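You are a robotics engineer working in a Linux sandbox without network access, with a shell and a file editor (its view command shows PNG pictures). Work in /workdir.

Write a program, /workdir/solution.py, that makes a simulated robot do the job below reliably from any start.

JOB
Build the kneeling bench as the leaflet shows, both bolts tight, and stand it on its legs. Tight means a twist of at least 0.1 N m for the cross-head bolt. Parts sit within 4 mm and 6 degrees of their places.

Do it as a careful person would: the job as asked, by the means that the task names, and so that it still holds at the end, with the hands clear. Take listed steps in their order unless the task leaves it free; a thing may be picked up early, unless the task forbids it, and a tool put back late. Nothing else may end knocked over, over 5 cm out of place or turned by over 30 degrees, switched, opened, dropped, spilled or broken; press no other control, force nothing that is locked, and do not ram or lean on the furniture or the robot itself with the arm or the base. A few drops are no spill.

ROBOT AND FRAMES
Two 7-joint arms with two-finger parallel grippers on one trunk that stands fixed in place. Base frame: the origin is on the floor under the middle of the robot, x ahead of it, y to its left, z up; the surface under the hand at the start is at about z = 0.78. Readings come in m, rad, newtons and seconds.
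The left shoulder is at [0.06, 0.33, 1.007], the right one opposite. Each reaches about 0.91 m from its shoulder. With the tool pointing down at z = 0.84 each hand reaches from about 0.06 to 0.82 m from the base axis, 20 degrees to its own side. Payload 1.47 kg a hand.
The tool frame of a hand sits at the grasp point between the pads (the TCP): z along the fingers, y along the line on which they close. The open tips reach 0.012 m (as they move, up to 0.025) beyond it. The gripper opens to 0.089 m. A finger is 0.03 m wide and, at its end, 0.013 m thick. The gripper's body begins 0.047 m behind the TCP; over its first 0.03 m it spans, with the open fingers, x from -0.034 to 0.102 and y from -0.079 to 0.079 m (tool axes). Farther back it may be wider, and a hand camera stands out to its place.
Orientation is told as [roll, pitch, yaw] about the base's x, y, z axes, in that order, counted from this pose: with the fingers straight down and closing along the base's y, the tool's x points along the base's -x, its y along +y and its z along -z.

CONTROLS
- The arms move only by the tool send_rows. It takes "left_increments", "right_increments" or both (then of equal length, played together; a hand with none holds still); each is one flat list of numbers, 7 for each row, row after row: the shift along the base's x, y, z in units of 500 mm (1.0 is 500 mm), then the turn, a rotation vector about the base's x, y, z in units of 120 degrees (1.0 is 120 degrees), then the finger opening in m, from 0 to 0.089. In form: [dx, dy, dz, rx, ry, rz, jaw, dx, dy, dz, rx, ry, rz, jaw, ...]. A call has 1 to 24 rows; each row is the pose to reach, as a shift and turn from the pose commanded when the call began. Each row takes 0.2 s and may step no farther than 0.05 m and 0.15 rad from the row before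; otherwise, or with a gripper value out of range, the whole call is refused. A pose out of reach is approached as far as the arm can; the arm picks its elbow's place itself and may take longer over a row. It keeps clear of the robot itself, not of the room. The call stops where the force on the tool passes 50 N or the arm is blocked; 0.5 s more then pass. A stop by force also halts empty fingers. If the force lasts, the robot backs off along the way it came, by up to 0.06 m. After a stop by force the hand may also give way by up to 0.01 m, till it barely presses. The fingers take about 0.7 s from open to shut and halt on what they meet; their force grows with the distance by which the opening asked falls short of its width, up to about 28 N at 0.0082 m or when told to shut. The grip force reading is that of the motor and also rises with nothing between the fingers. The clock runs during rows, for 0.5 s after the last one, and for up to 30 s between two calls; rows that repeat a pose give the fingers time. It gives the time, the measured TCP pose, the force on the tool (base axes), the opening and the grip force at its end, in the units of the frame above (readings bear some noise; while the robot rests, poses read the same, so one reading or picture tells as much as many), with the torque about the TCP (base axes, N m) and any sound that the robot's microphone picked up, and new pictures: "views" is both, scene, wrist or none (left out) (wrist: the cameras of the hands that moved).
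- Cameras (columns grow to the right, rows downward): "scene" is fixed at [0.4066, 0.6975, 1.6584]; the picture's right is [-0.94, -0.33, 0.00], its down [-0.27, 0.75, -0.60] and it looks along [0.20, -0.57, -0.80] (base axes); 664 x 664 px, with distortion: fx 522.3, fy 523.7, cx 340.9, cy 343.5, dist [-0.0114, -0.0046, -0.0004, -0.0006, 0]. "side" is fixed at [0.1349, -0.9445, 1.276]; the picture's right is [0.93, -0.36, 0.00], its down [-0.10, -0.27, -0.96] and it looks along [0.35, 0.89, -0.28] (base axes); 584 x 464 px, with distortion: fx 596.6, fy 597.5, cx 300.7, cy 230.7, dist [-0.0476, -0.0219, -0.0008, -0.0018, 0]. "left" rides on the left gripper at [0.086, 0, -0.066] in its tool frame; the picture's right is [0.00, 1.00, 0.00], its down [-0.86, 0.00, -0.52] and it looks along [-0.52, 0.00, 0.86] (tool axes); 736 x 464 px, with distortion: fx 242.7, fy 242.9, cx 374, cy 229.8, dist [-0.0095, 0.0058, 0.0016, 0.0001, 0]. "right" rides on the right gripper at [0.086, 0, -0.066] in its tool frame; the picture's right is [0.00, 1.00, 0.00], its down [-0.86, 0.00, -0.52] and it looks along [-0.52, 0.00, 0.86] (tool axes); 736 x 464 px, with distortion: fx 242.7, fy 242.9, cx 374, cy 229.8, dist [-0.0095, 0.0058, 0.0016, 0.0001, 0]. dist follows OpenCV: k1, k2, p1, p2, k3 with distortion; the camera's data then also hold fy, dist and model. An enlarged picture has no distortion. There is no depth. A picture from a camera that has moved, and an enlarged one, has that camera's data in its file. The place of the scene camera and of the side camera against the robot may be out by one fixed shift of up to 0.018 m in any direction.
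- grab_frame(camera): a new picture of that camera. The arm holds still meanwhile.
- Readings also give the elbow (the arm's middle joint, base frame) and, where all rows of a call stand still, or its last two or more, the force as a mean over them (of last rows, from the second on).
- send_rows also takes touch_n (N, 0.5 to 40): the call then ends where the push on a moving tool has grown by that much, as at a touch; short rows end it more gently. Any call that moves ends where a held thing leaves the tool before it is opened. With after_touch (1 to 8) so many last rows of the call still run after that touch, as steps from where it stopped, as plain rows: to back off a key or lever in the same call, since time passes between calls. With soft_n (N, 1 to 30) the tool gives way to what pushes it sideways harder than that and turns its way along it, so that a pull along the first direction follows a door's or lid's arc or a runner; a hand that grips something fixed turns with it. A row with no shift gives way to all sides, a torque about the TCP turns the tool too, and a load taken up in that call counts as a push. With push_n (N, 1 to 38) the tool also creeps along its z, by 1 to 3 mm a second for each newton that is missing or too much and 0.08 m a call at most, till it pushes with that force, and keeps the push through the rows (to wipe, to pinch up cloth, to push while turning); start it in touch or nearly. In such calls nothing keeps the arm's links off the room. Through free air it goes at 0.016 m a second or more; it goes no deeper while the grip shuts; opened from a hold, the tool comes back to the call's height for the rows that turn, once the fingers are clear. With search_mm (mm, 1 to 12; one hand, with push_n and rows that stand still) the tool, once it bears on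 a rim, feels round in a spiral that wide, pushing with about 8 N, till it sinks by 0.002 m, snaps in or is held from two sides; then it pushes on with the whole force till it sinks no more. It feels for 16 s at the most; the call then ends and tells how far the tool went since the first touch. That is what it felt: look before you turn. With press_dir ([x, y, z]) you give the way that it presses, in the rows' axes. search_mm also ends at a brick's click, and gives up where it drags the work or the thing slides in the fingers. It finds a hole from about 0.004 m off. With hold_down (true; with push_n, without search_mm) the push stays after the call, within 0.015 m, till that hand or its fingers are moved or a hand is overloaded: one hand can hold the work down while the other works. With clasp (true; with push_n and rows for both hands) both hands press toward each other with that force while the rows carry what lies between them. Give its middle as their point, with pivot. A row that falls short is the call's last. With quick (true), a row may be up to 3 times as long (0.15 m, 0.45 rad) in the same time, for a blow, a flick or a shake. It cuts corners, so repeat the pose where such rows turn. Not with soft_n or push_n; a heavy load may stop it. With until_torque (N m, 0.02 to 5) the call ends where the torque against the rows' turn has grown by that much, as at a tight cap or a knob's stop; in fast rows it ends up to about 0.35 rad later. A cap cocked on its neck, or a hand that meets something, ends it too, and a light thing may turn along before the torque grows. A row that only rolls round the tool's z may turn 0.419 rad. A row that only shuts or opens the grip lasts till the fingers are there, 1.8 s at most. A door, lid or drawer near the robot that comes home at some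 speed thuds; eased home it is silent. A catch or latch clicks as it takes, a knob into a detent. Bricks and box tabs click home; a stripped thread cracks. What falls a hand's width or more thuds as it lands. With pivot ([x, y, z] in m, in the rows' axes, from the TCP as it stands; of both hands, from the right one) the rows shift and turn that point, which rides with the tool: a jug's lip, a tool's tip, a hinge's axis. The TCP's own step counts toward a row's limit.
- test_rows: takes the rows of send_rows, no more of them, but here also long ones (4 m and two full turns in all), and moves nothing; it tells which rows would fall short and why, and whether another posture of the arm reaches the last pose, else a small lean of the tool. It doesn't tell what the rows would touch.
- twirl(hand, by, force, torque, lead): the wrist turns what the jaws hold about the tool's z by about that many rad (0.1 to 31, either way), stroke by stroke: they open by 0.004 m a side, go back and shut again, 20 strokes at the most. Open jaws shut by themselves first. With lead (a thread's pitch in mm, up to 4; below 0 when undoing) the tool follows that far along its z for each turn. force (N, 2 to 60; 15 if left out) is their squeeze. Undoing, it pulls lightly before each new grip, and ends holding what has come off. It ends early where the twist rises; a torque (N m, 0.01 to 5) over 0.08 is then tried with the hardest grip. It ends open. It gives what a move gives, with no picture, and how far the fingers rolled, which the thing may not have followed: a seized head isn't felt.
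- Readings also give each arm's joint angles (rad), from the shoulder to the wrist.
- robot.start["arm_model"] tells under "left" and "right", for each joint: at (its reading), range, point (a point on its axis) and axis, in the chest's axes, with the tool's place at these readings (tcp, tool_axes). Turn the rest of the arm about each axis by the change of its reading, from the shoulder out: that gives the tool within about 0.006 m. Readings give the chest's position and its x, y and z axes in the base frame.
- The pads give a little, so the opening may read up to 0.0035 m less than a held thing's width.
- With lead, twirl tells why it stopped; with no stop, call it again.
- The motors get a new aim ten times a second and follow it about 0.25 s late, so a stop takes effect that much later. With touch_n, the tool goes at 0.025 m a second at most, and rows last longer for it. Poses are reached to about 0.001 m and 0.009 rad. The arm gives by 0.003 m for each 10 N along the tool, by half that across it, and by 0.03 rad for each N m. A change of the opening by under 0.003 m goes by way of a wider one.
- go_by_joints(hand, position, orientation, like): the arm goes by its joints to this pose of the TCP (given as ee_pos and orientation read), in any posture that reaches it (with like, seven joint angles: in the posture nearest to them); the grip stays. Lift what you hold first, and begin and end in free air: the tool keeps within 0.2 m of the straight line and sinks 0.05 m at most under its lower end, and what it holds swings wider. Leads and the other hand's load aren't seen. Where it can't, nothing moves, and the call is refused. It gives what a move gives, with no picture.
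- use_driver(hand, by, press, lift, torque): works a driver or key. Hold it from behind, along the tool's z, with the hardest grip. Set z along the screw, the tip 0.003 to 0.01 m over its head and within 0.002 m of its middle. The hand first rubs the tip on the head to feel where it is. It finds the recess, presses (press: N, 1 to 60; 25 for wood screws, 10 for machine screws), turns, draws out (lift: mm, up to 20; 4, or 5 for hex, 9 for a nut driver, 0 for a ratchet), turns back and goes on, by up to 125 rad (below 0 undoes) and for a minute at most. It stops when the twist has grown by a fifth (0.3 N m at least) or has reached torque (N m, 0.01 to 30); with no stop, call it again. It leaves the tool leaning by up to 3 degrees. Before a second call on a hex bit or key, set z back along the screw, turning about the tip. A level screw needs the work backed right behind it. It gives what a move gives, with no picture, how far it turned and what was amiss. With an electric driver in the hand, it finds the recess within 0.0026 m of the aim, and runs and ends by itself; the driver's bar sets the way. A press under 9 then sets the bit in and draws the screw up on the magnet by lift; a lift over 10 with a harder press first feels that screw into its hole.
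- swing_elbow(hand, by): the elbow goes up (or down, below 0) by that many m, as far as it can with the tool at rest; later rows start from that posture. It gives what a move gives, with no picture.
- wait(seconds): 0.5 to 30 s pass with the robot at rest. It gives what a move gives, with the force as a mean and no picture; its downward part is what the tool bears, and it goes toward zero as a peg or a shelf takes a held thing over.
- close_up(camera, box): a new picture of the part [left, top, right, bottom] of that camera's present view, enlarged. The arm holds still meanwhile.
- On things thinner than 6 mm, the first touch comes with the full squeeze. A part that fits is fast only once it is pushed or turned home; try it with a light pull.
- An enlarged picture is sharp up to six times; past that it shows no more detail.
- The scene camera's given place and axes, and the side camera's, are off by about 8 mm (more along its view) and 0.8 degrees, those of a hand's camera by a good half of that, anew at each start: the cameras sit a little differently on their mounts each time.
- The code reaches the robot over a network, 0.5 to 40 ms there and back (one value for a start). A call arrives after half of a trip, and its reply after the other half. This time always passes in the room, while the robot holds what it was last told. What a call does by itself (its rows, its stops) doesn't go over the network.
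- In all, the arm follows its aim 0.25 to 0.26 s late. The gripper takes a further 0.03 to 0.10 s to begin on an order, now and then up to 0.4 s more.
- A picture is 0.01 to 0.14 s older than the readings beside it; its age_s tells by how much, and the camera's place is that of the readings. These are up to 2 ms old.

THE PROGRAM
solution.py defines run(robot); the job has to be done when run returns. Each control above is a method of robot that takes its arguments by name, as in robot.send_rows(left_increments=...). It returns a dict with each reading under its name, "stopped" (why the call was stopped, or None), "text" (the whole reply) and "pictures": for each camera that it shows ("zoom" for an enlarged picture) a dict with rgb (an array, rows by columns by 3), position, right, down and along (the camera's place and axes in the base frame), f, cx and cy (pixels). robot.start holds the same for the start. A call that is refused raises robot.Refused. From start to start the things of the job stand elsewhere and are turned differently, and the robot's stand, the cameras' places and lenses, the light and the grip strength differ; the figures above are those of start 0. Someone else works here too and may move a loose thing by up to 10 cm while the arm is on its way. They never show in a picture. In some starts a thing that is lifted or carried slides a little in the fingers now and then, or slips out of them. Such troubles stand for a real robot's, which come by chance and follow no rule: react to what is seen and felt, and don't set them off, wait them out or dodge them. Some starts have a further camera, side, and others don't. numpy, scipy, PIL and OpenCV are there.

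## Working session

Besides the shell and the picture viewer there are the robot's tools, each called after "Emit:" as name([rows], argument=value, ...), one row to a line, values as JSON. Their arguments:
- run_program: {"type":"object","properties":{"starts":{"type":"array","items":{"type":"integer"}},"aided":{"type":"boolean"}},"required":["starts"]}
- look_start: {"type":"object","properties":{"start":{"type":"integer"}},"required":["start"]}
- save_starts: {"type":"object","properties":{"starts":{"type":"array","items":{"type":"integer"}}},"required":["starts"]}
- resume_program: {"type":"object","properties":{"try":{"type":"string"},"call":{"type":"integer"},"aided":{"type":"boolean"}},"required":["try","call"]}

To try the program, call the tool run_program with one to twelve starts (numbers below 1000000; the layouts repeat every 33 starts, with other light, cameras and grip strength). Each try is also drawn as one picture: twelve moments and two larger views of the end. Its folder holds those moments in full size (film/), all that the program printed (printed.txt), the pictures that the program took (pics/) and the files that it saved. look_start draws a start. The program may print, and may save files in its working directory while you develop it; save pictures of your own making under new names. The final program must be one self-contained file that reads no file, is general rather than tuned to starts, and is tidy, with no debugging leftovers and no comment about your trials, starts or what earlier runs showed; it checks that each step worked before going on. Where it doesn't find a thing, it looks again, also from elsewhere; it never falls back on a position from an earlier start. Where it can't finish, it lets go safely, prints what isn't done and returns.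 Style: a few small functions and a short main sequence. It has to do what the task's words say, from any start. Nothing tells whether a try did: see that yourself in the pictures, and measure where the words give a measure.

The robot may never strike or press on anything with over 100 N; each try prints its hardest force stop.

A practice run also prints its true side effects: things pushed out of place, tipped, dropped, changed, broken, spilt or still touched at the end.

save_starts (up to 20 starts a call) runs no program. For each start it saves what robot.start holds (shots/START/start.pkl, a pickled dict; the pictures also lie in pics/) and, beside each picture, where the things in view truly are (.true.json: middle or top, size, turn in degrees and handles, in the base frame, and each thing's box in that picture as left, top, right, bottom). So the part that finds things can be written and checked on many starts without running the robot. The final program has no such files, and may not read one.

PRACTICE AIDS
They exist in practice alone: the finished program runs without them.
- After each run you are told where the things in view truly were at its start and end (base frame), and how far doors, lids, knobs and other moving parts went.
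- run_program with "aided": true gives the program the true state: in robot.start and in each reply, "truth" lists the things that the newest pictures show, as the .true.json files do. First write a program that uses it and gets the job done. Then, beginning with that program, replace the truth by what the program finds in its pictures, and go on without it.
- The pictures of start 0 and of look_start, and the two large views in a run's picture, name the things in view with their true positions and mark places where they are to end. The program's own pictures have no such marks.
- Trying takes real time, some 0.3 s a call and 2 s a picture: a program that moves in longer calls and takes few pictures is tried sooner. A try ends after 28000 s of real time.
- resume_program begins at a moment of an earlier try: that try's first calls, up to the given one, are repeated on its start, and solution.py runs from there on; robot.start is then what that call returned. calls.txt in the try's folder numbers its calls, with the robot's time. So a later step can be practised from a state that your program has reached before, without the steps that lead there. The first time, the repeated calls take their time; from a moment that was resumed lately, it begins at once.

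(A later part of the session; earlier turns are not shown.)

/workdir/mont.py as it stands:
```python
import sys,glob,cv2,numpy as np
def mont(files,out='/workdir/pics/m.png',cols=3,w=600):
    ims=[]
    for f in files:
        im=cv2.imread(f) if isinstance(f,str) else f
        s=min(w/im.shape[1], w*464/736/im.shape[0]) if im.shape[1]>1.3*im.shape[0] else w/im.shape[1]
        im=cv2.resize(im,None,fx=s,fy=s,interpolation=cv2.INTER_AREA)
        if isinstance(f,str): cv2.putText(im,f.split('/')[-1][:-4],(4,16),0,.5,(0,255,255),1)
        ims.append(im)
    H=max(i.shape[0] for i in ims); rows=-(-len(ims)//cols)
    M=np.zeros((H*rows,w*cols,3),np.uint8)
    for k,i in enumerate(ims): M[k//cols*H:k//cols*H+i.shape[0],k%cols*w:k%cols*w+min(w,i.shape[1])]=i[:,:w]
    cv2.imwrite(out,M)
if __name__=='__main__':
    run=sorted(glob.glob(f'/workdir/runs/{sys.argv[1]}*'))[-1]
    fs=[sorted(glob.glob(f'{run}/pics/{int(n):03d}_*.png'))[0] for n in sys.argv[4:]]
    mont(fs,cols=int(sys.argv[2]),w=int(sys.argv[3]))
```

```bash
cd /workdir; cat spy.py | cut -c1-220; cat recs.py show.py | cut -c1-220
```

```text
"""development wrapper: logs calls, keeps the truth, records what the perception saw"""
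import os,sys,pickle,time,copy,traceback
import numpy as np, cv2
import core
from core import *
np.set_printoptions(precision=4,suppress=True,linewidth=220)
LOG=open('log.txt','w') if '/runs/' in os.getcwd() else sys.stdout
NAMES={'seat':'bench seat','leg':'bench leg','locking bar':'locking bar','bolt':'cross-head bolt','electric driver':'electric cross screwdriver','driver':'cross screwdriver'}
CENTRE={'seat':[0,0,-.01],'leg':[0,0,.087],'locking bar':[0,0,0],'bolt':[0,0,-.0195],'electric driver':[0,0,.153],'driver':[0,0,.095]}
class Spy:
    def __init__(s,robot):
        s._r=robot; s.start=robot.start; s.truth=robot.start.get('truth',[]); s.all=list(s.truth); s.n=0; s.t=0; s.Refused=robot.Refused; s.views=[]; s.k=0
    def __getattr__(s,name):
        f=getattr(s._r,name)
        def call(**kw):
            r=f(**kw); s.n+=1; s.t=r.get('time_s',s.t)
            if r.get('pictures'): s.truth=r.get('truth',[]); s.all+=s.truth
            if name=='send_rows':
                h='left' if 'left_increments' in kw else 'right'
                ex=[l[:150] for l in r['text'].split('\n') if not l.startswith(('left_','right_','chest','time_s','left joints','right joints','stops so far','truth','hardest press'))]
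                ex=[l.replace("the force on the tool changed by as much as was asked",'touch')[:60] if 'as much as was' in l else l for l in ex]
                if ex or 'touch_n' in kw:
                    log('    ',h[0],{k:v for k,v in kw.items() if 'incr' not in k and k!='press_dir'},r[h+'_ee_pos'],'F',r.get(h+'_mean force',r[h+'_force']),'M',r[h+'_moment'],'jaw',r[h+'_opening'],*ex)
            if name=='test_rows' and 'every row' not in r['text']: log('     test',r['text'][:170].replace('\n',' '))
            return r
        return call
SPY=None
def log(*a): print(f'{SPY.n:3d} {SPY.t:5.1f}' if SPY else '',*a,file=LOG,flush=True)
def true_of(part,truth=None):
    c=part.pose@CENTRE[part.kind.name]
    T=[t for t in (SPY.truth if truth is None else truth) if t['name']==NAMES[part.kind.name]]
    return min(T,key=lambda t:length(np.array(t['centre'])-c),default=None)
def miss(part,truth=None):
    t=true_of(part,truth); return None if t is None else (part.pose@CENTRE[part.kind.name]-t['centre'])*1000
def err(part,truth=None):
    t=true_of(part,truth)
    return 'unseen' if t is None else f"err {np.round(miss(part,truth),1)} yaw {np.degrees(heading(part.pose.x)):.1f}/{t['yaw']} tilt {np.degrees(np.arccos(min(1,part.pose.z[2]))):.1f}/{t['tilt']}"
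def state(rig):
    idx=lambda c: None if c is None else c.side if isinstance(c,Hand) else rig.parts.index(c)
    P=lambda q: q and (q.p,q.R)
    return dict(parts=[(p.kind.name,p.local.p,p.local.R,idx(p.carrier)) for p in rig.parts],lost=[p.lost for p in rig.parts],
                reading={k:v for k,v in rig.reading.items() if k not in('pictures','truth','text','arm_model')},tight=[idx(p) for p in rig.tight],
                hands={h.side:(h.fix.copy(),h.jaw) for h in rig.hands},wide=[h.wide for h in rig.hands],front=P(rig.front),home=P(rig.driver_home))
def pack(v):
    d=dict(v.__dict__); d={k:d[k] for k in('rgb','mounted','f','centre','dist','size','camera','in_front')}
    d['rgb']=cv2.imencode('.png',d['rgb'],[cv2.IMWRITE_PNG_COMPRESSION,1])[1]
    for k in('mounted','camera'): d[k]=(d[k].p,d[k].R)
    return d
def record(kind,rig,hand,part,views,before=None,truth=None,**extra):
    os.makedirs('rec',exist_ok=True); SPY.k+=1
    pickle.dump(dict(kind=kind,side=hand and hand.side,part=part and rig.parts.index(part),views=[pack(v) for v in views],state=before or state(rig),after=state(rig),truth=SPY.truth if truth is None else truth,call=SPY.n
                open(f"rec/{SPY.k:03d}_{kind}_{part.kind.name.split()[-1] if part else ''}.pkl",'wb'))
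def trace(*names):
    for name in names:
        def wrap_(f,name=name):
            def g(*a,**k):
                try: return f(*a,**k)
                finally: log(name,*[x.side if isinstance(x,Hand) else x.kind.name for x in a if isinstance(x,(Hand,Part))],*[f'{x.pose.p} lean {np.arccos(min(1,-x.pose.z[2])):.2f} roll {x.roll(x.pose):.1f} q7 {x.read("jo
            return g
        setattr(core,name,wrap_(getattr(core,name)))
def run(robot):
    global SPY
    SPY=Spy(robot); t=time.time()
    try: core.run(SPY); log('END')
    except BaseException as e:
        log('FAIL',traceback.format_exc()[-1500:]); print('FAIL',repr(e),[f.name for f in traceback.extract_tb(e.__traceback__)][2:])
    print(f'sim {SPY.t:.0f} real {time.time()-t:.0f}')
KINDS={k.name:k for k in vars(core).values() if isinstance(k,Kind)}
KINDS['hand driver']=DRIVER; KINDS['bit']=SHAFT
def set_state(rig,st):
    rig.parts=[Part(KINDS[n],Pose(p,R)) for n,p,R,c in st['parts']]
    for part,(n,p,R,c) in zip(rig.parts,st['parts']):
        part.carrier=None if c is None else rig.hands[c=='right'] if isinstance(c,str) else rig.parts[c]
    for h in rig.hands: h.fix,h.jaw=st['hands'][h.side]
    for h,w in zip(rig.hands,st.get('wide',())): h.wide=w
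    for p,l in zip(rig.parts,st.get('lost',())): p.lost=l
    rig.tight=[rig.parts[i] for i in st.get('tight',())]
    if st.get('front'): rig.front=Pose(*st['front'])
    if st.get('home'): rig.driver_home=Pose(*st['home'])
    if any(n=='bit' for n,*_ in st['parts']):
        d=rig.one(DRIVER); rig.one(SHAFT).put(d.pose,d); rig.driver_home=d.pose
def resume(robot,rec,which='after'):
    global SPY
    import glob
    start=dict(robot.start)
    if 'left_ee_pos' not in start: start=dict(robot.wait(seconds=.5))
    start['pictures']={c:robot.grab_frame(camera=c)['pictures'][c] for c in('left','right')}
    SPY=Spy(robot); SPY.start=start; rig=Rig(SPY)
    set_state(rig,pickle.load(open(glob.glob('/workdir/runs/'+rec+'*')[0],'rb'))[which])
    return rig
"""offline access to recorded views"""
import glob,pickle,cv2,numpy as np,core
from core import *
import spy
def unpack(d):
    v=View.__new__(View); v.__dict__.update(d); v.rgb=cv2.imdecode(d['rgb'],1); v.mounted=Pose(*d['mounted']); v.camera=Pose(*d['camera']); return v
class Still:
    def __init__(s): s.start=pickle.load(open('/workdir/shots/0/start.pkl','rb'))
_still=Still()
def load(f,after=False):
    r=pickle.load(open(f,'rb')); rig=Rig(_still); st=r['after' if after else 'state']; rig.reading=st['reading']; spy.set_state(rig,st)
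    r['views']=[unpack(v) for v in r['views']]; r['rig']=rig; r['hand']=r['side'] and rig.hands[r['side']=='right']; r['part']=r['part'] and rig.parts[r['part']]; r['file']=f
    return r
def files(pat,runs='02[78]'): return sorted(glob.glob(f'/workdir/runs/{runs}'+('' if 'start' in runs else '*')+f'/rec/*{pat}*'))
_load=load
def load(f,after=False):
    r=_load(f,after); h=r['hand']
    for v in r['views']:
        v.rig=r['rig']
        if not hasattr(v,'in_front'):
            if h is not None and r['kind']!='cal': v.in_front=h.boxes(h.pose,h.opening)
            else:
                P=v.mounted@r['rig'].hands[0].mount.inv; v.in_front=placed(gripper_boxes(OPEN),P)
    return r
def draw(view,parts,motion=Pose(),col=(0,255,255),im=None,up=1):
    if im is None: im=cv2.resize(view.rgb[...,::-1],None,fx=up,fy=up,interpolation=cv2.INTER_CUBIC)
    for part in parts:
        o=[p.boxes for p in view.rig.parts[1:] if p not in parts]+[np.zeros((0,4,3))]
        P,_=silhouette(view,part,motion,np.concatenate(o))
        for q in view.pixels(P): cv2.circle(im,tuple(np.round((q+.5)*up-.5).astype(int)),1,col,-1)
    return im
def terr(r,pose=None):
    part=r['part']; pose=pose or part.pose; c=pose@spy.CENTRE[part.kind.name]
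    T=[t for t in r['truth'] if t['name']==spy.NAMES[part.kind.name]]
    t=min(T,key=lambda t:length(np.array(t['centre'])-c)); per=180/max(1,part.kind.turns/2)
    return (c-t['centre'])*1000,(np.degrees(heading(pose.x))-t['yaw']+per/2)%per-per/2,t
np.set_printoptions(precision=2,suppress=True,linewidth=200)
from recs import *
from mont import mont
import sys
ims=[]
for a in sys.argv[3:]:
    run,n,*k=a.split(':'); f=glob.glob(f'/workdir/runs/{run}*/rec/{int(n):03d}_*')[0]; r=load(f,True); rig=r['rig']
    for j in (map(int,k[0].split(',')) if k else [1]):
        v=r['views'][j]; im=draw(v,[r['part']]); cv2.putText(im,a,(4,30),0,1,(0,255,255),2); ims.append(im)
mont(ims,cols=int(sys.argv[1]),w=int(sys.argv[2]))
```

```bash
cd /workdir; sed -n 290,326p runs/051_start199/log.txt | cut -c1-330
```

```text
694 1071.1 roll_bench
697 1077.8      test left hand would fall short: row 15, 16, 17, 18, 19, 20, 21, 22, 23 (row 15: the arm would meet the other arm; short by 0.015 m and 0.175 rad; another posture of the arm r
698 1077.8      test left hand would fall short: row 18, 19, 20, 21, 22, 23, 24 (row 18: the arm would meet the other arm; short by 0.009 m and 0.017 rad; another posture of the arm reaches t
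699 1077.8      test left hand would fall short: row 16, 17, 18, 19, 20, 21, 22 (row 16: the arm would meet the other arm; short by 0.016 m and 0.175 rad; another posture of the arm reaches t
700 1077.8      test left hand would fall short: row 15, 16, 17, 18, 19, 20, 21, 22, 23 (row 15: the arm would meet the other arm; short by 0.016 m and 0.192 rad; another posture of the arm r
701 1077.8      test left hand would fall short: row 19, 20, 21, 22, 23, 24 (row 19: the arm would meet the other arm; short by 0.013 m and 0.0 rad; another posture of the arm reaches the las
702 1077.8      test left hand would fall short: row 16, 17, 18, 19, 20, 21, 22, 23 (row 16: the arm would meet the robot's body; short by 0.026 m and 0.297 rad; another posture of the arm re
703 1077.8      test left hand would fall short: row 15, 16, 17, 18, 19, 20, 21, 22, 23 (row 15: the arm would meet the other arm; short by 0.004 m and 0.035 rad; another posture of the arm r
704 1077.8      test left hand would fall short: row 18, 19, 20, 21, 22, 23, 24 (row 18: the arm would meet the other arm; short by 0.011 m and 0.035 rad; another posture of the arm reaches t
705 1077.8      test left hand would fall short: row 19, 20, 21, 22, 23, 24 (row 19: the arm would meet the other arm; short by 0.013 m and 0.0 rad; another posture of the arm reaches the las
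706 1077.8      test right hand would fall short: row 20, 21 (row 20: the arm would meet the robot's body; short by 0.018 m and 0.0 rad; another posture of the arm reaches the last pose)
707 1077.8      test right hand would fall short: row 20, 21 (row 20: the arm would meet the robot's body; short by 0.011 m and 0.0 rad; another posture of the arm reaches the last pose)
708 1077.8      test left hand would fall short: row 20, 21, 22, 23, 24 (row 20: the arm would meet the robot's body; short by 0.02 m and 0.0 rad; another posture of the arm reaches the last 
709 1077.8      test left hand would fall short: row 16, 17, 18, 19, 20, 21, 22 (row 16: the arm would meet the other arm; short by 0.009 m and 0.087 rad; another posture of the arm reaches t
710 1077.8      test left hand would fall short: row 15, 16, 17, 18, 19, 20, 21, 22, 23 (row 15: the arm would meet the other arm; short by 0.01 m and 0.105 rad; another posture of the arm re
711 1077.8      test left hand would fall short: row 19, 20, 21, 22 (row 19: the arm would meet the robot's body; short by 0.003 m and 0.0 rad; another posture of the arm reaches the last pos
712 1077.8      test left hand would fall short: row 20, 21, 22, 23, 24 (row 20: the arm would meet the other arm; short by 0.014 m and 0.0 rad; another posture of the arm reaches the last po
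713 1077.8      test left hand would fall short: row 15, 16, 17, 18, 19, 20, 21, 22 (row 15: the arm would meet the other arm; short by 0.009 m and 0.087 rad; another posture of the arm reach
714 1077.8      test left hand would fall short: row 16, 17, 18, 19, 20, 21, 22 (row 16: the arm would meet the other arm; short by 0.019 m and 0.244 rad; another posture of the arm reaches t
715 1077.8      test right hand would fall short: row 20, 21, 22 (row 20: the arm would meet the robot's body; short by 0.033 m and 0.0 rad; another posture of the arm reaches the last pose)
716 1077.8      test left hand would fall short: row 17, 18, 19, 20, 21, 22, 23, 24 (row 17: the arm would meet the other arm; short by 0.005 m and 0.035 rad; another posture of the arm reach
717 1077.8      test left hand would fall short: row 18, 19, 20, 21, 22, 23, 24 (row 18: the arm would meet the other arm; short by 0.009 m and 0.017 rad; another posture of the arm reaches t
718 1077.8      test right hand would fall short: row 20, 21 (row 20: the arm would meet the robot's body; short by 0.031 m and 0.0 rad; another posture of the arm reaches the last pose)
719 1077.8      test left hand would fall short: row 20, 21 (row 20: the arm would meet the robot's body; short by 0.01 m and 0.0 rad; another posture of the arm reaches the last pose)
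720 1077.8      test left hand would fall short: row 15, 16, 17, 18, 19, 20, 21, 22, 23 (row 15: the arm would meet the other arm; short by 0.019 m and 0.227 rad; another posture of the arm r
721 1077.8      test left hand would fall short: row 21, 22, 23, 24 (row 21: the arm would meet the other arm; short by 0.019 m and 0.436 rad; another posture of the arm reaches the last pose
723 1081.8   elbow left [-0.0748  0.4848  1.2243] [-0.0964  0.389   1.2554] tool moved 0.0002 None
728 1090.4 #69 sight seat moved 0.7 err [ 0.8  0.4 -0.4] yaw 90.7/-89.0 tilt 95.9/96 q [0.51] max 0.51 
730 1095.9      l {'touch_n': 6} [0.378, -0.1645, 0.9272] F [0.0, 0.3, 0.0] M [0.01, 0.01, -0.01] jaw 0.0425
732 1097.8 close_on left seat [ 0.3785 -0.1638  0.9249] lean 0.51 roll -0.7 q7 -1.2 jaw 0.0201
736 1106.6      l {} [0.2823, -0.1632, 0.9728] F [-0.3, -0.2, -11.4] M [0.13, 0.6, -0.02] jaw 0.0201 left hand out of reach, approached as far as the arm can: row 2 (row 2: the arm would meet the robot's body; short by 0.006 m and 0.052 rad)
737 1107.3      l {} [0.2815, -0.1641, 0.9721] F [-0.2, -0.6, -10.5] M [0.14, 0.6, 0.01] jaw 0.0201 left hand out of reach, approached as far as the arm can: row 1 (row 1: the arm would meet the robot's body; short by 0.013 m and 0.087 rad)
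737 1107.3 roll_bench
737 1107.3 PRINT Trouble with standing the bench up: the left arm stopped: out of reach
737 1107.3 ['run', 'stand_up', 'roll_bench', 'follow']
738 1108.2      l {'touch_n': 3} [0.2813, -0.1642, 0.9721] F [0.3, -0.6, -11.2] M [0.13, 0.55, 0.01] jaw 0.0201 left hand out of reach, approached as far as the arm can: row 2 (row 2: the arm would meet the robot's body; short by 0.007 m and 0.0 rad)
739 1109.0      l {'touch_n': 3} [0.2813, -0.1642, 0.9721] F [-0.3, 0.0, -11.1] M [0.17, 0.55, 0.0] jaw 0.0201 left hand out of reach, approached as far as the arm can: row 1 (row 1: the arm would meet the robot's body; short by 0.012 m and 0.0 rad)
```

```bash
cd /workdir; cat src/e_fit.py
```

```text
# ---------------------------------------------------------------- fitting a thing's outline to pictures

BY_CHANCE, SURE = 0.25, 0.45


def silhouette(view, part, motion, blockers):
    """The visible points of a part's outline and marks once it is moved, with the directions that lead out."""
    looks, pose = part.kind.looks, motion @ part.pose
    points, tangents, *faces = placed(looks.edges, pose).transpose(1, 0, 2)
    rays = unit(points - view.camera.p)
    outward = unit(cross(tangents, rays))
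    outward *= np.sign((outward * (faces[0] + faces[1])).sum(1))[:, None]
    keep = (faces[0] * rays).sum(1) * (faces[1] * rays).sum(1) < 0
    points, outward = (points + looks.rounding * outward)[keep], outward[keep]
    marks, tangents, normals, _ = placed(looks.marks, pose).transpose(1, 0, 2)
    rays = unit(marks - view.camera.p)
    keep = (normals * rays).sum(1) < -0.2
    points, outward = np.r_[points, marks[keep]], np.r_[outward, unit(cross(tangents, rays))[keep]]
    keep = view.shows(points, blockers)
    return points[keep], outward[keep]


def edge_profiles(view, points, outward, reach, tone):
    """How much each place on lines across the outline looks like an edge (of a tone, if given); with the steps."""
    steps = np.maximum(reach / 44, 0.6 * length(points - view.camera.p) / view.f[0])
    lines = points[:, None] + (steps[:, None] * np.arange(-48, 49))[..., None] * outward[:, None]
    colours = np.exp(view.sample(view.colours, lines))
    drop = np.nan_to_num(ndimage.correlate1d(colours, [0.2, 0.4, 0.4, 0, -0.4, -0.4, -0.2], axis=1)
                         / ndimage.correlate1d(colours, np.ones(17) / 17, axis=1))
    contrast = length(drop) / 0.2
    if tone is None:
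        return contrast / (0.6 + contrast) * np.square(contrast / (ndimage.maximum_filter1d(contrast, 7) + 1e-9)), steps
    return 0.6 * (drop @ tone) / (1 + np.abs(drop @ tone)) + 0.4 * contrast / (1 + contrast), steps


@functools.lru_cache
def trial_moves(count):
    """Trial weights for so many motions: none, each motion by itself, and a fixed scatter of mixtures."""
    single = (np.linspace(-1, 1, 16)[:, None, None] * np.eye(count)).reshape(-1, count)
    scatter = np.random.default_rng(0).uniform(-1, 1, (400 * count, count))
    return np.concatenate([np.zeros((1, count)), single, scatter, scatter[::3] / 2])


def fit(rig, views, parts, motions, pivot, rounds=9, toned=False):
    """Move parts together until their outlines lie on edges in the pictures; gives motion, match and points seen.

    Each row of motions is the farthest shift and turn (about a pivot) to try in one direction."""
    motion, trials = Pose(), trial_moves(len(motions))
    for scale in 0.62 ** np.arange(rounds):
        score, count = np.zeros(len(trials)), 0
        for view, part in itertools.product(views, parts):
            others = [placed(other.boxes, motion) if other in parts else other.boxes
                      for other in rig.parts[1:] if other is not part]
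            points, outward = silhouette(view, part, motion, np.concatenate(others + [np.zeros((0, 4, 3))]))
            if len(points):
                slopes = scale * np.c_[outward, cross(points - motion @ pivot, outward)] @ motions.T
                tone = part.kind.looks.tone if toned else None
                table, steps = edge_profiles(view, points, outward, np.abs(slopes).sum(1), tone)
                slack = np.median(np.maximum(np.abs(slopes).sum(1) / 7, 0.0004) / steps)
                table = ndimage.gaussian_filter1d(ndimage.maximum_filter1d(table, 1 + 2 * int(slack)), 0.3 + slack / 2)
                places = (trials @ (slopes / steps[:, None]).T + 48 + 97 * np.arange(len(points))).astype(np.float32)
                whole, table = places.astype(int), table.ravel()
                score += (table[whole] + (places - whole) * (table[whole + 1] - table[whole])).sum(1)
                count += len(points)
        best = np.argmax(score - 0.002 * count * scale * length(trials))
        step = scale * trials[best] @ motions
        motion = motion.turned(step[3:], motion @ pivot) + step[:3]
    return motion, score[best] / (count + 10), count


def shifts(*vectors):
    return np.c_[vectors, np.zeros((len(vectors), 3))]


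def turns(*vectors):
    return np.c_[np.zeros((len(vectors), 3)), vectors]


def level_motions(reach, spin):
    return np.r_[shifts(X * reach, Y * reach), turns(UP * spin)]


def all_motions(reach, swing):
    return np.r_[shifts(*np.eye(3) * reach), turns(*np.eye(3) * swing)]


def grid(frame, half, step):
    """Points on a frame's x-y plane, with rows along x."""
    xs, ys = (np.arange(-round(h / step), round(h / step) + 1) * step for h in np.broadcast_to(half, 2))
    return frame.p + xs[:, None, None] * frame.x + ys[None, :, None] * frame.y


def edge_field(views, points, tone, blockers):
    """What the views show on a level grid: the tone, its fall and the contrast's axis (as complex numbers)."""
    field, seen = np.zeros((3, *points.shape[:2]), np.complex64), 1
    for view in views:
        colours = view.sample(view.colours, points)
        shown = view.shows(points[::3, ::3], blockers).repeat(3, 0).repeat(3, 1)
        colours[~shown[:len(points), :points.shape[1]]] = np.nan
        falls = np.gradient(cv2.GaussianBlur(colours, (5, 5), 0.9), axis=(0, 1))
        fall = -3 * np.nan_to_num(falls[0] + 1j * falls[1])
        toned, contrast = fall @ tone, np.square(fall / 0.2).sum(2)
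        excess = np.nan_to_num(colours @ tone - view.table_tone(tone))
        field += [np.clip(np.minimum(excess - 0.5, 8 - excess), 0, 1),
                  0.6 * toned / (1 + np.abs(toned)), 0.4 * contrast / (1 + np.abs(contrast))]
        seen = seen + ~np.isnan(colours[..., 0])
    return field / seen


def top_rim(part):
    """The height of the rim of a part's top face, and as complex numbers its points and their ways outward."""
    points, tangents, *faces = placed(part.kind.looks.edges, part.pose).transpose(1, 0, 2)
    keep = (faces[0][:, 2] > 0.3) != (faces[1][:, 2] > 0.3)
    outward = unit(cross(tangents, UP))
    outward *= np.sign((outward * (faces[0] + faces[1])).sum(1))[:, None]
    places = points + part.kind.looks.rounding * outward - part.middle
    return points[keep, 2].mean(), places[keep] @ [1, 1j, 0], outward[keep] @ [1, 1j, 0]


def guesses(rig, views, part, area, half, count, untoned=0.0):
    """The likeliest poses for a part, shifted and turned about the vertical within an area."""
    height, rim, outward = top_rim(part)
    step = np.clip(min(np.abs(rim).max() / 6, np.abs(rim).min() / 2), 0.0015, 0.004)
    pad = int(np.abs(rim).max() / step) + 5
    points = grid(area.at_height(height), np.add(half, pad * step), step)
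    field = edge_field(views, points, part.kind.looks.tone, rig.boxes(part)[1:])
    field = ndimage.gaussian_filter(np.array([field[0].real, *field[1:].real, *field[1:].imag]), (0, 0.8, 0.8))
    points, best, best_yaw = points[pad:-pad, pad:-pad], -1.0, 0.0

    def shifted(layers, place):
        i, j = (pad + round(value / step) for value in (place.real, place.imag))
        return layers[..., i:i + points.shape[0], j:j + points.shape[1]]

    for yaw in np.arange(-np.pi / 2, np.pi / 2, 1.5 / (pad - 2)) if np.ptp(np.abs(rim)) > step else [0]:
        spin, score = np.exp(1j * (yaw - heading(area.x))), 0
        for way in np.unique(np.round(outward, 1)):
            ways = np.array([way * spin, (way * spin) ** 2])
            response = np.tensordot(np.float32([*ways.real, *ways.imag]), field[1:], 1)
            score = score + sum(shifted(response, place * spin) for place in rim[np.round(outward, 1) == way])
        inside, outside = (np.mean([shifted(field[0], place * spin) for place in places[::3]], axis=0)
                           for places in (0.6 * rim, rim + 3 * step * outward))
        score *= np.maximum(inside - 0.7 * outside, 0) + untoned
        best, best_yaw = np.maximum(best, score), np.where(score > best, yaw, best_yaw)
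    peaks = np.argwhere(best == ndimage.maximum_filter(best, 7))
    peaks = sorted(map(tuple, peaks), key=lambda peak: -best[peak])[:count]
    return [(best[peak] / len(rim), part.pose.turned(UP * best_yaw[peak], part.middle) + at_height(points[peak] - part.middle, 0))
            for peak in peaks]


def with_riders(rig, part):
    return [part] + [other for other in rig.parts if other.carrier is part and other.kind is not SHAFT]


def refit(rig, views, part, motions, rounds=9, toned=False):
    """Fit a part, with all that rides on it, and leave it there; gives the match."""
    motion, match, _ = fit(rig, views, with_riders(rig, part), motions, part.middle, rounds, toned)
    part.put(motion @ part.pose, part.carrier)
    return match


def likeliest(rig, views, part, starts, pivot=None):
    """Fit a part from several starts (a pose, motions and a handicap) and leave it in the best; gives match and number."""
    fits = []
    for number, (pose, motions, handicap) in enumerate(starts):
        part.put(pose, part.carrier)
        motion, match, count = fit(rig, views, with_riders(rig, part), motions, part.middle if pivot is None else pivot)
        fits.append(((match - handicap - BY_CHANCE) * np.sqrt(count), match, number, motion @ pose))
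    _, match, number, pose = max(fits, key=first)
    part.put(pose, part.carrier)
    return match, number


def both_ways(part, pose):
    """A pose and, unless the part would look the same, that pose turned half round the vertical."""
    same = part.kind.turns % 2 == 0 and pose.z[2] > 0.99
    return [pose] if same else [pose, pose.turned(UP * np.pi, pose @ part.kind.boxes[0][0])]


def search(rig, views, part, area, half):
    """Put a part where the views show it best within an area, at its present height; true if it is there."""
    found = [(0.0, part.pose)]
    others = np.concatenate([other.boxes for other in rig.parts if other.kind.looks] + [np.zeros((0, 4, 3))])
    for score, guess in guesses(rig, views, part, area, half, 5):
        for pose in both_ways(part, guess):
            part.put(pose)
            match = refit(rig, views, part, level_motions(0.01, 0.012 / part.size), 5, toned=True)
            if np.all(gaps(part.boxes, others) > -0.006):
                found.append((match * np.cbrt(score), part.pose))
    part.put(max(found, key=first)[1])
    match = refit(rig, views, part, level_motions(0.005, 0.008 / part.size), toned=True)
    return len(found) > 1 and match > part.kind.looks.least


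def rests_there(rig, part, pose):
    """Whether a part could stay in a pose: on the table, not inside anything, and with something under its middle."""
    own, others = placed(part.kind.boxes, pose), rig.boxes(part)
    under = Pose(at_height(own[0, 0], corners_of(own)[:, 2].min()))
    return ((rig.front.inv @ under.p)[1] < 0.1 and gaps(own, others).min() > (-0.04 if part.kind is SEAT else -0.006)
            and (part.kind is SEAT or gaps(placed(box(0.001, 0.001, 0.005), under), others).min() < 0))


def resting_places(rig, views, part, area, half):
    """Likely poses within an area for a part that stands as it did, or rests on the table or on a low thing."""
    boxes, before = rig.boxes(part), part.pose
    tops = np.unique(np.round((boxes[:, 0, 2] + np.abs(boxes[:, 1:, 2]).sum(1)) / 0.004)) * 0.004
    tops = tops[tops < TABLE + (0.01 if part.kind is SEAT else 0.05)]
    for rest in [before] + [flat(UP * top, heading(before.x)) @ rest for rest in part.kind.rests for top in tops]:
        part.put(rest)
        poses = [pose for _, pose in guesses(rig, views, part, area, half, 40, 0.1) if rests_there(rig, part, pose)]
        yield from (pose for guess in poses[:5] for pose in both_ways(part, guess))


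def search_fallen(rig, views, part, area, half):
    """Put a part where the views show it best within an area, however it has come to rest; true if it is there."""
    before, found = part.pose, []
    for pose in list(resting_places(rig, views, part, area, half)):
        part.put(pose)
        toned = refit(rig, views, part, level_motions(0.01, 0.012 / part.size), 5, toned=True)
        reach = np.clip(0.2 * part.size, 0.004, 0.02)
        motion, match, count = fit(rig, views, with_riders(rig, part), level_motions(reach, 0.008 / part.size), part.middle, 7)
        found.append(((toned + match - 2 * BY_CHANCE) * np.sqrt(count), motion @ part.pose))
    best = [pose for _, pose in sorted(found, key=first)[::-1]] + [before]
    starts = [(best[0], level_motions(0.003, 0.003 / part.size), 0)]
    starts += [(pose, all_motions(0.015, 0.12), 0.06) for pose in best[:3 * (part.kind is not BOLT)]]
    there = likeliest(rig, views, part, starts)[0] > SURE + (-0.02 if part.kind is BOLT else 0.05)
    if not there:
        part.put(before)
    return there
```

```bash
cd /workdir; cat watch.py | cut -c1-330; cat t_str.py | cut -c1-250
```

```text
"""logging-only wrappers round the perception"""
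import spy,core,builtins
from spy import *
STACK=[]
old_look=Hand.look
def look(self,*a,**k):
    v=old_look(self,*a,**k)
    for s in STACK: s['views'].append(v); s['truth']=list(spy.SPY.truth)+s['truth']
    return v
Hand.look=look
old_fit=core.fit
def fit_(*a,**k):
    m,q,n=old_fit(*a,**k)
    if STACK: STACK[-1]['q'].append(round(float(q),2))
    return m,q,n
core.fit=fit_
def newest(T):
    out=[]
    for t in T:
        if not any(o['name']==t['name'] and length(np.subtract(o['centre'],t['centre']))<.02 for o in out): out.append(t)
    return out
def watch(name,tag,get,limit=2.5):
    f=getattr(core,name)
    def g(*a,**k):
        hand=a[0] if isinstance(a[0],Hand) else None; rig=hand.rig if hand else a[0]
        s=dict(views=[v for x in a if isinstance(x,list) for v in x],truth=list(spy.SPY.truth) if any(isinstance(x,list) for x in a) else [],q=[]); b=state(rig); STACK.append(s)
        was={p:p.pose for p in rig.parts}; parts=get(*a) if name not in('survey','find_seat') else None
        try: return f(*a,**k)
        finally:
            STACK.pop(); T=newest(s['truth']); parts=get(*a) if parts is None else parts
            record(tag,rig,hand,parts[0] if parts and name!='survey' else None,s['views'],b,T)
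            for p in parts:
                d=miss(p,T); mv=length(p.pose@CENTRE[p.kind.name]-was[p]@CENTRE[p.kind.name])*1000 if p in was else 0
                line=f"{tag} {p.kind.name} moved {mv:.1f} {err(p,T)} q {s['q'][:2]} max {max(s['q'],default=0)}"
                log(f'#{spy.SPY.k}',line,'fitted' if p.fitted else '')
                if d is not None and length(d)>limit: print(f'#{spy.SPY.k}',line[:95])
    setattr(core,name,g)
watch('find_seat','findseat',lambda rig:rig.all(SEAT))
watch('survey','survey',lambda rig:[p for p in rig.parts if p.kind.name in NAMES],3)
watch('sight','sight',lambda h,p:[p])
watch('sight_held','held',lambda h:[h.held] if h.held else [],5)
watch('sight_seat','seat',lambda h,*a:[h.rig.seat])
watch('inspect','inspect',lambda h,k=None:h.rig.fitted(k)+[h.rig.seat],3)
watch('seat_stays','stays',lambda h,*a:[h.rig.seat])
watch('sight_tip','bit',lambda h,t:[h.held],6)
watch('locate','locate',lambda rig,p,*a:[p],0)
trace('lower_leg','close_on','let_go','insert','drive','feel','lay_flat','put_back','screw','draw_tight','roll_bench','relay','recover','back_away','put_driver_back')

TROUBLES=[0]; T0=time.time(); LIMIT=[6,3000]
class Abort(BaseException): pass
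def print_(*a):
    builtins.print(*[str(x)[:130] for x in a]); log('PRINT',*a); TROUBLES[0]+=1
    if sys.exc_info()[1]:
        log([f.name for f in traceback.extract_tb(sys.exc_info()[2]) if f.name!='g'])
        if TROUBLES[0]>=LIMIT[0] or time.time()-T0>LIMIT[1]: raise Abort()
core.print=print_
old_raise=Hand.raise_elbow
def raise_elbow(h):
    n,e,p=spy.SPY.n,h.read('elbow'),h.pose; old_raise(h)
    if spy.SPY.n>n: log('  elbow',h.side,e,h.read('elbow'),'tool moved',length(h.pose.p-p.p).round(4),h.rig.reading['stopped'])
Hand.raise_elbow=raise_elbow

old_turn=core.turn_driver
def turn_(h,b,angle,*a,**k):
    r=old_turn(h,b,angle,*a,**k); d=h.held
    log('STROKE',round(angle,2),r,'miss',((d.pose.p-b.pose.p)*1000)[:2].round(1),'over bar',round((d.pose.p[2]-.828)*1000,1),'aim',b.pose.p,'tip',(d.local.p*1000).round(1),'lean',round(float(np.arccos(min(1,-h.pose.z[2]))),3),'F',h.read('force'),'M',h.read('moment'))
    return r
core.turn_driver=turn_
old_screw=core.screw
def screw_(h,b,*a):
    log('SCREW from',err(b),err(h.held)); r=old_screw(h,b,*a); h.look(); log('SCREW',r,err(b),err(h.held)); t=true_of(b); builtins.print('screw',r,t and t['centre'][2],end='; ')
    return r
core.screw=screw_
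import sys,re,glob
for pat in sys.argv[1:]:
  for f in sorted(glob.glob(f'/workdir/runs/{pat}*/log.txt')):
    print('==',f.split('/')[-2]); out=''
    for l in open(f):
        m=re.search(r'STROKE (\S+) (\w+) miss \[(.*?)\] over bar (\S+) .*tip \[(.*?)\].*F \[(.*?)\] M \[(.*?)\]',l)
        if m:
            a,r,miss,h,tip,F,M=m.groups(); miss=[float(x) for x in miss.split()]; mz=float(M.split()[2]); d=(miss[0]**2+miss[1]**2)**.5
            out+={'0.8':' (','2.34':' ','0.07':' +','-0.04':' -'}[a]+f"{h}/{d:.1f}"+(f"/m{mz:.2f}" if abs(mz)>.045 else '')+('!' if r=='True' else '')+(')' if a=='2.34' else '')
        elif 'SCREW from' in l: out=re.search(r'err \[.*?\]',l).group(0)
        elif 'SCREW' in l: print(out,'=>',l.split()[3])
```

```bash
cd /workdir; grep -E "STROKE|SCREW|PRINT|driver|tip|feel" runs/051_start217/log.txt | grep -v "^ " | cut -c1-200 | sed -n 1,95p
```

```text
164 412.7 feel right [ 0.3276 -0.4487  0.9505] lean 0.09 roll -0.5 q7 0.3 jaw 0.0177
214 470.6 feel right [ 0.5651 -0.2319  0.952 ] lean 0.09 roll 2.1 q7 -1.6 jaw 0.0177
251 518.0 PRINT Trouble with fitting the locking bar: the right arm stopped: stopped in row 1 (right hand): the held thing left the tool; the commanded pose is now the measured one
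461 814.3 #61 sight driver moved 2.7 err [-1.2 -1.7  0. ] yaw -119.6/-54.0 tilt 0.0/1 q [0.59] max 0.59 
466 821.7 close_on right driver [ 0.798  -0.1162  0.9454] lean 0.70 roll -2.2 q7 1.9 jaw 0.0283
469 824.4 #62 held driver moved 2.4 err [-0.8  0.4  0.3] yaw -119.6/-55.0 tilt 0.5/0 q [0.45, 0.54] max 0.7 
475 836.3 #64 held driver moved 0.0 err [ 0.2 -0.6 -0.2] yaw 60.0/125.0 tilt 0.1/1 q [0.64, 0.64] max 0.66 
478 841.7 feel right [ 0.4126 -0.3684  1.0185] lean 0.69 roll 0.7 q7 -0.8 jaw 0.0278
488 847.0 #65 bit driver moved 9.0 err [ 1.3  2.2 -2.7] yaw 59.8/120.0 tilt 0.4/3 q [0.49] max 0.49 
488 847.0 SCREW from err [0.3 1.3 0. ] yaw -48.9/58.0 tilt 0.0/0 err [ 1.3  2.2 -2.7] yaw 59.8/120.0 tilt 0.4/3
490 851.5 STROKE 0.8 False miss [-1.  -0.1] over bar 0.5 aim [ 0.3933 -0.3857  0.8375] tip [100.   -0.7 124.3] lean 0.702 F [-2.1 -0.2  7.2] M [-0.06  0.28 -0.01]
491 851.5 SCREW False err [0.3 1.3 0. ] yaw -48.9/15.0 tilt 0.0/0 err [ 1.9  0.5 -2.5] yaw 14.1/75.0 tilt 0.4/4
497 856.5 #67 held driver moved 4.0 err [1.  1.4 0.5] yaw 60.1/121.0 tilt 0.6/4 q [0.42, 0.65] max 0.67 
500 862.0 feel right [ 0.4139 -0.3655  1.015 ] lean 0.70 roll 0.7 q7 -0.7 jaw 0.0267
510 866.8 #68 bit driver moved 12.9 err [ 0.1 -0.9  0.5] yaw 60.0/121.0 tilt 2.6/3 q [0.73] max 0.73 
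510 866.8 SCREW from err [0.3 1.3 0. ] yaw -48.9/15.0 tilt 0.0/0 err [ 0.1 -0.9  0.5] yaw 60.0/121.0 tilt 2.6/3
514 872.8 STROKE 0.8 False miss [ 0.6 -0.3] over bar 6.6 aim [ 0.3933 -0.3857  0.8375] tip [ 92.5  -0.7 126.2] lean 0.651 F [-0.3 -0.4  4.8] M [-0.07  0.08 -0.02]
515 878.0 STROKE 2.34 False miss [-0.  -1.6] over bar 6.6 aim [ 0.3936 -0.3858  0.8375] tip [ 92.3  -0.9 126.3] lean 0.649 F [-1.9 -0.3  8.4] M [0.06 0.21 0.  ]
521 889.9 STROKE 0.8 False miss [-1.1  0.3] over bar 6.4 aim [ 0.3936 -0.3866  0.8375] tip [ 91.7  -0.6 126.8] lean 0.651 F [-2.2 -1.4  7.9] M [-0.07  0.33 -0.01]
522 895.0 STROKE 2.34 False miss [ 0.  -0.3] over bar 5.8 aim [ 0.393  -0.3865  0.8375] tip [ 92.1  -0.3 126.5] lean 0.644 F [-1.4  0.4  8.8] M [0.08 0.21 0.03]
526 905.6 STROKE 0.8 False miss [-0.2  0.3] over bar 6.0 aim [ 0.3931 -0.3866  0.8372] tip [ 92.   -0.2 126.5] lean 0.649 F [-1.2  0.   6.7] M [ 0.05  0.16 -0.02]
527 910.7 STROKE 2.34 False miss [0.2 0.2] over bar 5.7 aim [ 0.393  -0.3865  0.8372] tip [ 92.1  -0.  126.5] lean 0.653 F [-0.7  2.1  7.3] M [0.32 0.16 0.01]
533 922.7 STROKE 0.8 False miss [-0.3 -0.3] over bar 5.6 aim [ 0.3931 -0.3864  0.837 ] tip [ 92.2   0.  126.4] lean 0.651 F [-0.2  0.4  6.4] M [-0.07  0.1   0.01]
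534 927.8 STROKE 2.34 False miss [ 0.5 -0.2] over bar 5.1 aim [ 0.3929 -0.3865  0.837 ] tip [ 92.4  -0.1 126.3] lean 0.649 F [-1.6  0.6  7.3] M [ 0.17  0.22 -0.02]
540 939.8 STROKE 0.8 False miss [-0.2 -0.2] over bar 4.9 aim [ 0.3931 -0.3866  0.8364] tip [ 92.4   0.2 126.3] lean 0.651 F [-0.7 -1.1  7.7] M [-0.12  0.2   0.05]
541 944.9 STROKE 2.34 False miss [0.2 0.4] over bar 4.8 aim [ 0.393  -0.3867  0.8364] tip [ 92.5   0.1 126.2] lean 0.653 F [-1.   1.1  8.1] M [0.32 0.08 0.  ]
547 956.9 STROKE 0.8 False miss [ 0.1 -0.1] over bar 4.5 aim [ 0.3931 -0.3865  0.8361] tip [ 92.7   0.1 126.1] lean 0.656 F [-0.5 -0.2  8.3] M [-0.05  0.12  0.03]
548 962.0 STROKE 2.34 False miss [-0.1  0.2] over bar 4.3 aim [ 0.3932 -0.3866  0.8361] tip [ 92.6  -0.  126.1] lean 0.661 F [0.1 2.1 4.9] M [0.19 0.   0.03]
554 973.9 STROKE 0.8 False miss [-0.6 -4. ] over bar -0.6 aim [ 0.3931 -0.3865  0.8356] tip [ 92.7  -0.1 126.1] lean 0.658 F [-2.1 -2.4  7.7] M [-0.41  0.33  0.02]
555 973.9 SCREW False err [0.1 0.5 1.1] yaw -48.9/31.0 tilt 0.0/0 err [-0.4 -0.4 -0.6] yaw 14.3/75.0 tilt 0.7/4
558 975.5 #69 held driver moved 1.6 err [ 0.8  1.3 -0. ] yaw 14.4/75.0 tilt 0.1/3 q [0.55, 0.55] max 0.65 
563 980.0 #71 held driver moved 1.6 err [1.4 1.4 0.6] yaw 74.8/136.0 tilt 0.4/5 q [0.54, 0.56] max 0.62 
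566 985.2 feel right [ 0.4114 -0.3688  1.0144] lean 0.65 roll 0.9 q7 -0.9 jaw 0.0267
576 990.0 #72 bit driver moved 13.7 err [-0.3 -1.8  0.6] yaw 74.7/136.0 tilt 4.0/5 q [0.7] max 0.7 
576 990.0 SCREW from err [0.8 0.9 1.1] yaw -48.9/31.0 tilt 0.0/0 err [-0.3 -1.8  0.6] yaw 74.7/136.0 tilt 4.0/5
580 996.1 STROKE 0.8 False miss [-0.1 -0.9] over bar 3.6 aim [ 0.3938 -0.3851  0.8356] tip [ 86.   -0.6 130.3] lean 0.586 F [-0.5 -0.6  8.3] M [-0.09  0.1   0.  ]
581 1001.2 STROKE 2.34 False miss [-0.2 -1.7] over bar 3.3 aim [ 0.3938 -0.3856  0.8356] tip [ 86.2  -0.9 130.1] lean 0.581 F [-0.6  0.9  7.7] M [0.03 0.14 0.01]
587 1013.2 STROKE 0.8 False miss [-1.4 -1.1] over bar 4.1 aim [ 0.3937 -0.3864  0.8346] tip [ 85.6  -0.8 130.6] lean 0.579 F [-2.4 -0.3  7.7] M [-0.14  0.28  0.01]
588 1018.3 STROKE 2.34 False miss [-1.1  0.8] over bar 4.0 aim [ 0.393  -0.3869  0.8346] tip [ 86.3  -0.9 130.1] lean 0.571 F [-1.5  1.1  6.2] M [0.14 0.29 0.03]
594 1030.4 STROKE 0.8 False miss [ 2.9 -2.1] over bar 3.8 aim [ 0.3924 -0.3865  0.8346] tip [ 86.5  -1.6 129.9] lean 0.579 F [ 0.7 -1.5  8.5] M [-0.26 -0.04 -0.02]
595 1035.5 STROKE 2.34 False miss [0.7 0.6] over bar 3.9 aim [ 0.3924 -0.3865  0.8346] tip [ 86.5  -1.6 129.9] lean 0.588 F [-0.8  0.5  8.4] M [0.18 0.14 0.  ]
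601 1047.5 STROKE 0.8 False miss [ 2.4 -2.3] over bar 3.9 aim [ 0.3928 -0.3862  0.8346] tip [ 86.8  -1.3 129.7] lean 0.58 F [ 0.4 -1.9  5.7] M [-0.3  -0.03  0.01]
602 1052.6 STROKE 2.34 False miss [-1.   0.5] over bar 3.8 aim [ 0.3928 -0.3862  0.8346] tip [ 86.8  -1.3 129.7] lean 0.586 F [-1.6  0.9  8.2] M [ 0.21  0.19 -0.01]
608 1064.6 STROKE 0.8 False miss [ 2.6 -1.7] over bar 3.9 aim [ 0.3923 -0.386   0.8346] tip [ 86.9  -1.9 129.7] lean 0.585 F [-0.1 -2.4  7. ] M [-0.37  0.02  0.01]
609 1069.7 STROKE 2.34 False miss [-0.6  0.1] over bar 3.9 aim [ 0.3923 -0.386   0.8346] tip [ 86.9  -1.9 129.7] lean 0.585 F [-2.8  1.3  9.1] M [0.1  0.38 0.  ]
614 1081.0 STROKE 0.8 False miss [ 4.  -1.9] over bar 4.1 aim [ 0.392  -0.3859  0.8346] tip [ 86.9  -2.2 129.7] lean 0.582 F [ 0.8 -1.4  6.6] M [-0.28 -0.11 -0.04]
615 1086.1 STROKE 2.34 False miss [0.5 0.1] over bar 3.9 aim [ 0.392  -0.3859  0.8346] tip [ 86.9  -2.2 129.7] lean 0.588 F [-1.7  1.1  7.2] M [0.18 0.29 0.03]
620 1097.3 STROKE 0.8 False miss [ 4.7 -2.7] over bar 4.1 aim [ 0.3922 -0.3858  0.8346] tip [ 87.   -2.  129.6] lean 0.58 F [ 1.5 -2.3  7.9] M [-0.3  -0.19  0.03]
621 1102.5 STROKE 2.34 False miss [-2.6 -0.9] over bar 4.1 aim [ 0.3922 -0.3858  0.8346] tip [ 87.   -2.  129.6] lean 0.579 F [-2.4 -0.2  7. ] M [0.06 0.4  0.  ]
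627 1114.4 STROKE 0.8 False miss [3.6 0.4] over bar 7.5 aim [ 0.3922 -0.3858  0.8346] tip [ 87.   -2.  129.6] lean 0.575 F [ 0.4 -2.9  6.6] M [-0.53 -0.04  0.  ]
628 1119.5 STROKE 2.34 False miss [ 1.8 -0.1] over bar 7.5 aim [ 0.3922 -0.3858  0.8346] tip [ 87.   -2.  129.6] lean 0.578 F [-2.   1.1  6.5] M [0.01 0.26 0.  ]
629 1119.5 SCREW False err [-0.8  0.2  1.1] yaw -48.9/66.0 tilt 0.0/0 err [2.3 2.8 8.5] yaw -105.1/-45.0 tilt 0.5/8
636 1128.5 #74 held driver moved 10.1 err [-1.3 -0.9 -1.4] yaw 75.1/136.0 tilt 0.3/9 q [0.3, 0.48] max 0.54 
639 1133.6 feel right [ 0.4116 -0.3745  1.0196] lean 0.59 roll 1.0 q7 -1.0 jaw 0.0267
649 1138.2 #75 bit driver moved 9.5 err [-0.2 -0.7  0.5] yaw 75.1/136.0 tilt 0.3/9 q [0.4] max 0.4 
649 1138.2 SCREW from err [0.5 1.  1.1] yaw -48.9/66.0 tilt 0.0/0 err [-0.2 -0.7  0.5] yaw 75.1/136.0 tilt 0.3/9
653 1144.3 STROKE 0.8 False miss [ 4.8 -0.9] over bar -0.1 aim [ 0.3935 -0.385   0.8346] tip [ 93.9  -1.9 134. ] lean 0.584 F [1.3 0.1 8.3] M [-0.14 -0.19 -0.04]
654 1144.3 SCREW False err [0.5 1.  1.1] yaw -48.9/66.0 tilt 0.0/0 err [-1.3  0.6  0.9] yaw 28.9/89.0 tilt 1.0/8
660 1149.3 #77 held driver moved 2.0 err [-0.8  1.   0.4] yaw 74.7/135.0 tilt 0.5/9 q [0.46, 0.52] max 0.58 
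663 1154.6 feel right [ 0.4095 -0.3756  1.0213] lean 0.59 roll 1.0 q7 -1.0 jaw 0.0267
673 1159.3 #78 bit driver moved 9.5 err [-0.6  1.1  0.7] yaw 74.7/135.0 tilt 0.5/9 q [0.38] max 0.38 
673 1159.3 SCREW from err [ 0.  -0.8  1.1] yaw -48.9/66.0 tilt 0.0/0 err [-0.6  1.1  0.7] yaw 74.7/135.0 tilt 0.5/9
676 1164.5 STROKE 0.8 False miss [ 4.  -1.1] over bar -0.1 aim [ 0.393  -0.3868  0.8346] tip [ 96.   -1.9 132.6] lean 0.596 F [ 1.7 -1.7  8.4] M [-0.26 -0.24  0.04]
677 1164.5 SCREW False err [ 0.  -0.8  1.1] yaw -48.9/66.0 tilt 0.0/0 err [-0.1  1.   0.9] yaw 28.8/89.0 tilt 0.8/9
683 1169.6 #80 held driver moved 0.8 err [-0.4  1.9  0.6] yaw 74.8/135.0 tilt 0.4/9 q [0.47, 0.53] max 0.54 
686 1174.8 feel right [ 0.4101 -0.3736  1.0213] lean 0.60 roll 1.0 q7 -1.0 jaw 0.0267
696 1179.5 #81 bit driver moved 9.6 err [-0.6  1.8  1.2] yaw 74.8/135.0 tilt 0.4/9 q [0.41] max 0.41 
696 1179.5 SCREW from err [1.2 3.  1.1] yaw -48.9/66.0 tilt 0.0/0 err [-0.6  1.8  1.2] yaw 74.8/135.0 tilt 0.4/9
698 1184.1 STROKE 0.8 False miss [ 4.9 -1.8] over bar 0.3 aim [ 0.3942 -0.383   0.8346] tip [ 95.6  -1.9 132.6] lean 0.582 F [ 2.4 -0.6  5.8] M [-0.21 -0.25  0.03]
699 1184.1 SCREW False err [1.2 3.  1.1] yaw -48.9/66.0 tilt 0.0/0 err [0.5 1.8 1.3] yaw 29.0/90.0 tilt 1.0/8
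705 1189.1 #83 held driver moved 1.0 err [-0.7  0.8  0.7] yaw 74.9/136.0 tilt 0.6/9 q [0.51, 0.54] max 0.56 
708 1194.3 feel right [ 0.4124 -0.3717  1.0201] lean 0.59 roll 1.0 q7 -1.0 jaw 0.0267
718 1199.0 #84 bit driver moved 11.2 err [-0.7  0.4  0.8] yaw 74.9/136.0 tilt 0.6/9 q [0.4] max 0.4 
718 1199.0 SCREW from err [-1.3  1.5  1.1] yaw -48.9/66.0 tilt 0.0/0 err [-0.7  0.4  0.8] yaw 74.9/136.0 tilt 0.6/9
721 1204.3 STROKE 0.8 False miss [ 4.8 -2.7] over bar 0.0 aim [ 0.3917 -0.3845  0.8346] tip [ 94.7  -1.9 133.6] lean 0.575 F [ 1.4 -1.2  7.3] M [-0.26 -0.26  0.03]
722 1204.3 SCREW False err [-1.3  1.5  1.1] yaw -48.9/66.0 tilt 0.0/0 err [0.7 1.1 1. ] yaw 29.1/90.0 tilt 1.4/8
728 1209.3 #86 held driver moved 0.0 err [-0.5  0.8  0.7] yaw 74.8/135.0 tilt 0.2/8 q [0.56, 0.56] max 0.56 
731 1215.0 feel right [ 0.412  -0.3733  1.0212] lean 0.59 roll 1.0 q7 -1.0 jaw 0.0267
741 1219.6 #87 bit driver moved 9.6 err [-0.4  0.7  0.8] yaw 74.8/135.0 tilt 0.2/8 q [0.4] max 0.4 
741 1219.6 SCREW from err [2.  0.6 1.1] yaw -48.9/66.0 tilt 0.0/0 err [-0.4  0.7  0.8] yaw 74.8/135.0 tilt 0.2/8
745 1225.7 STROKE 0.8 False miss [ 4.3 -1.6] over bar -0.2 aim [ 0.395  -0.3854  0.8346] tip [ 94.8  -1.9 133.7] lean 0.576 F [ 1.5 -1.9  7.2] M [-0.31 -0.27  0.04]
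746 1225.7 SCREW False err [2.  0.6 1.1] yaw -48.9/66.0 tilt 0.0/0 err [-0.1  1.6  0.8] yaw 29.1/90.0 tilt 0.9/8
752 1230.9 #89 held driver moved 1.1 err [-1.2  1.4  0.1] yaw 74.8/135.0 tilt 0.2/9 q [0.44, 0.53] max 0.54 
752 1230.9 PRINT Trouble with tightening the bolts: a bolt does not draw tight
754 1230.9 #90 held driver moved 0.0 err [-1.2  1.4  0.1] yaw 74.8/135.0 tilt 0.2/9 q [0.58, 0.54] max 0.58 
761 1245.0 #91 held driver moved 3.3 err [ 0.  -0.7  0.2] yaw -134.8/-74.0 tilt 0.6/9 q [0.34, 0.53] max 0.55 
764 1249.6 feel right [ 0.8143 -0.12    1.0441] lean 0.59 roll -2.5 q7 2.4 jaw 0.0267
774 1254.2 #92 bit driver moved 12.5 err [ 0.2 -0.9  0.8] yaw -134.7/-74.0 tilt 0.6/9 q [0.36] max 0.36 
828 1307.6 put_driver_back
830 1307.6 #93 held driver moved 0.6 err [-0.1 -0.5  0.3] yaw -134.2/-74.0 tilt 0.2/8 q [0.56, 0.6] max 0.6 
838 1320.1 #95 held driver moved 0.7 err [-0.3  0.9  0.1] yaw 59.6/120.0 tilt 0.1/8 q [0.51, 0.55] max 0.55 
841 1325.6 feel right [ 0.4099 -0.3764  1.0228] lean 0.58 roll 0.8 q7 -0.8 jaw 0.0267
851 1330.3 #96 bit driver moved 12.7 err [-0.2 -0.5  1.1] yaw 60.0/120.0 tilt 1.5/8 q [0.45] max 0.45 
851 1330.3 SCREW from err [0.5 1.3 1.1] yaw -48.9/66.0 tilt 0.0/0 err [-0.2 -0.5  1.1] yaw 60.0/120.0 tilt 1.5/8
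855 1336.3 STROKE 0.8 False miss [ 3.6 -3.9] over bar 0.2 aim [ 0.3935 -0.3847  0.8346] tip [ 95.1  -0.4 137.8] lean 0.55 F [ 0.6 -0.8  8.7] M [-0.32 -0.07 -0.03]
```

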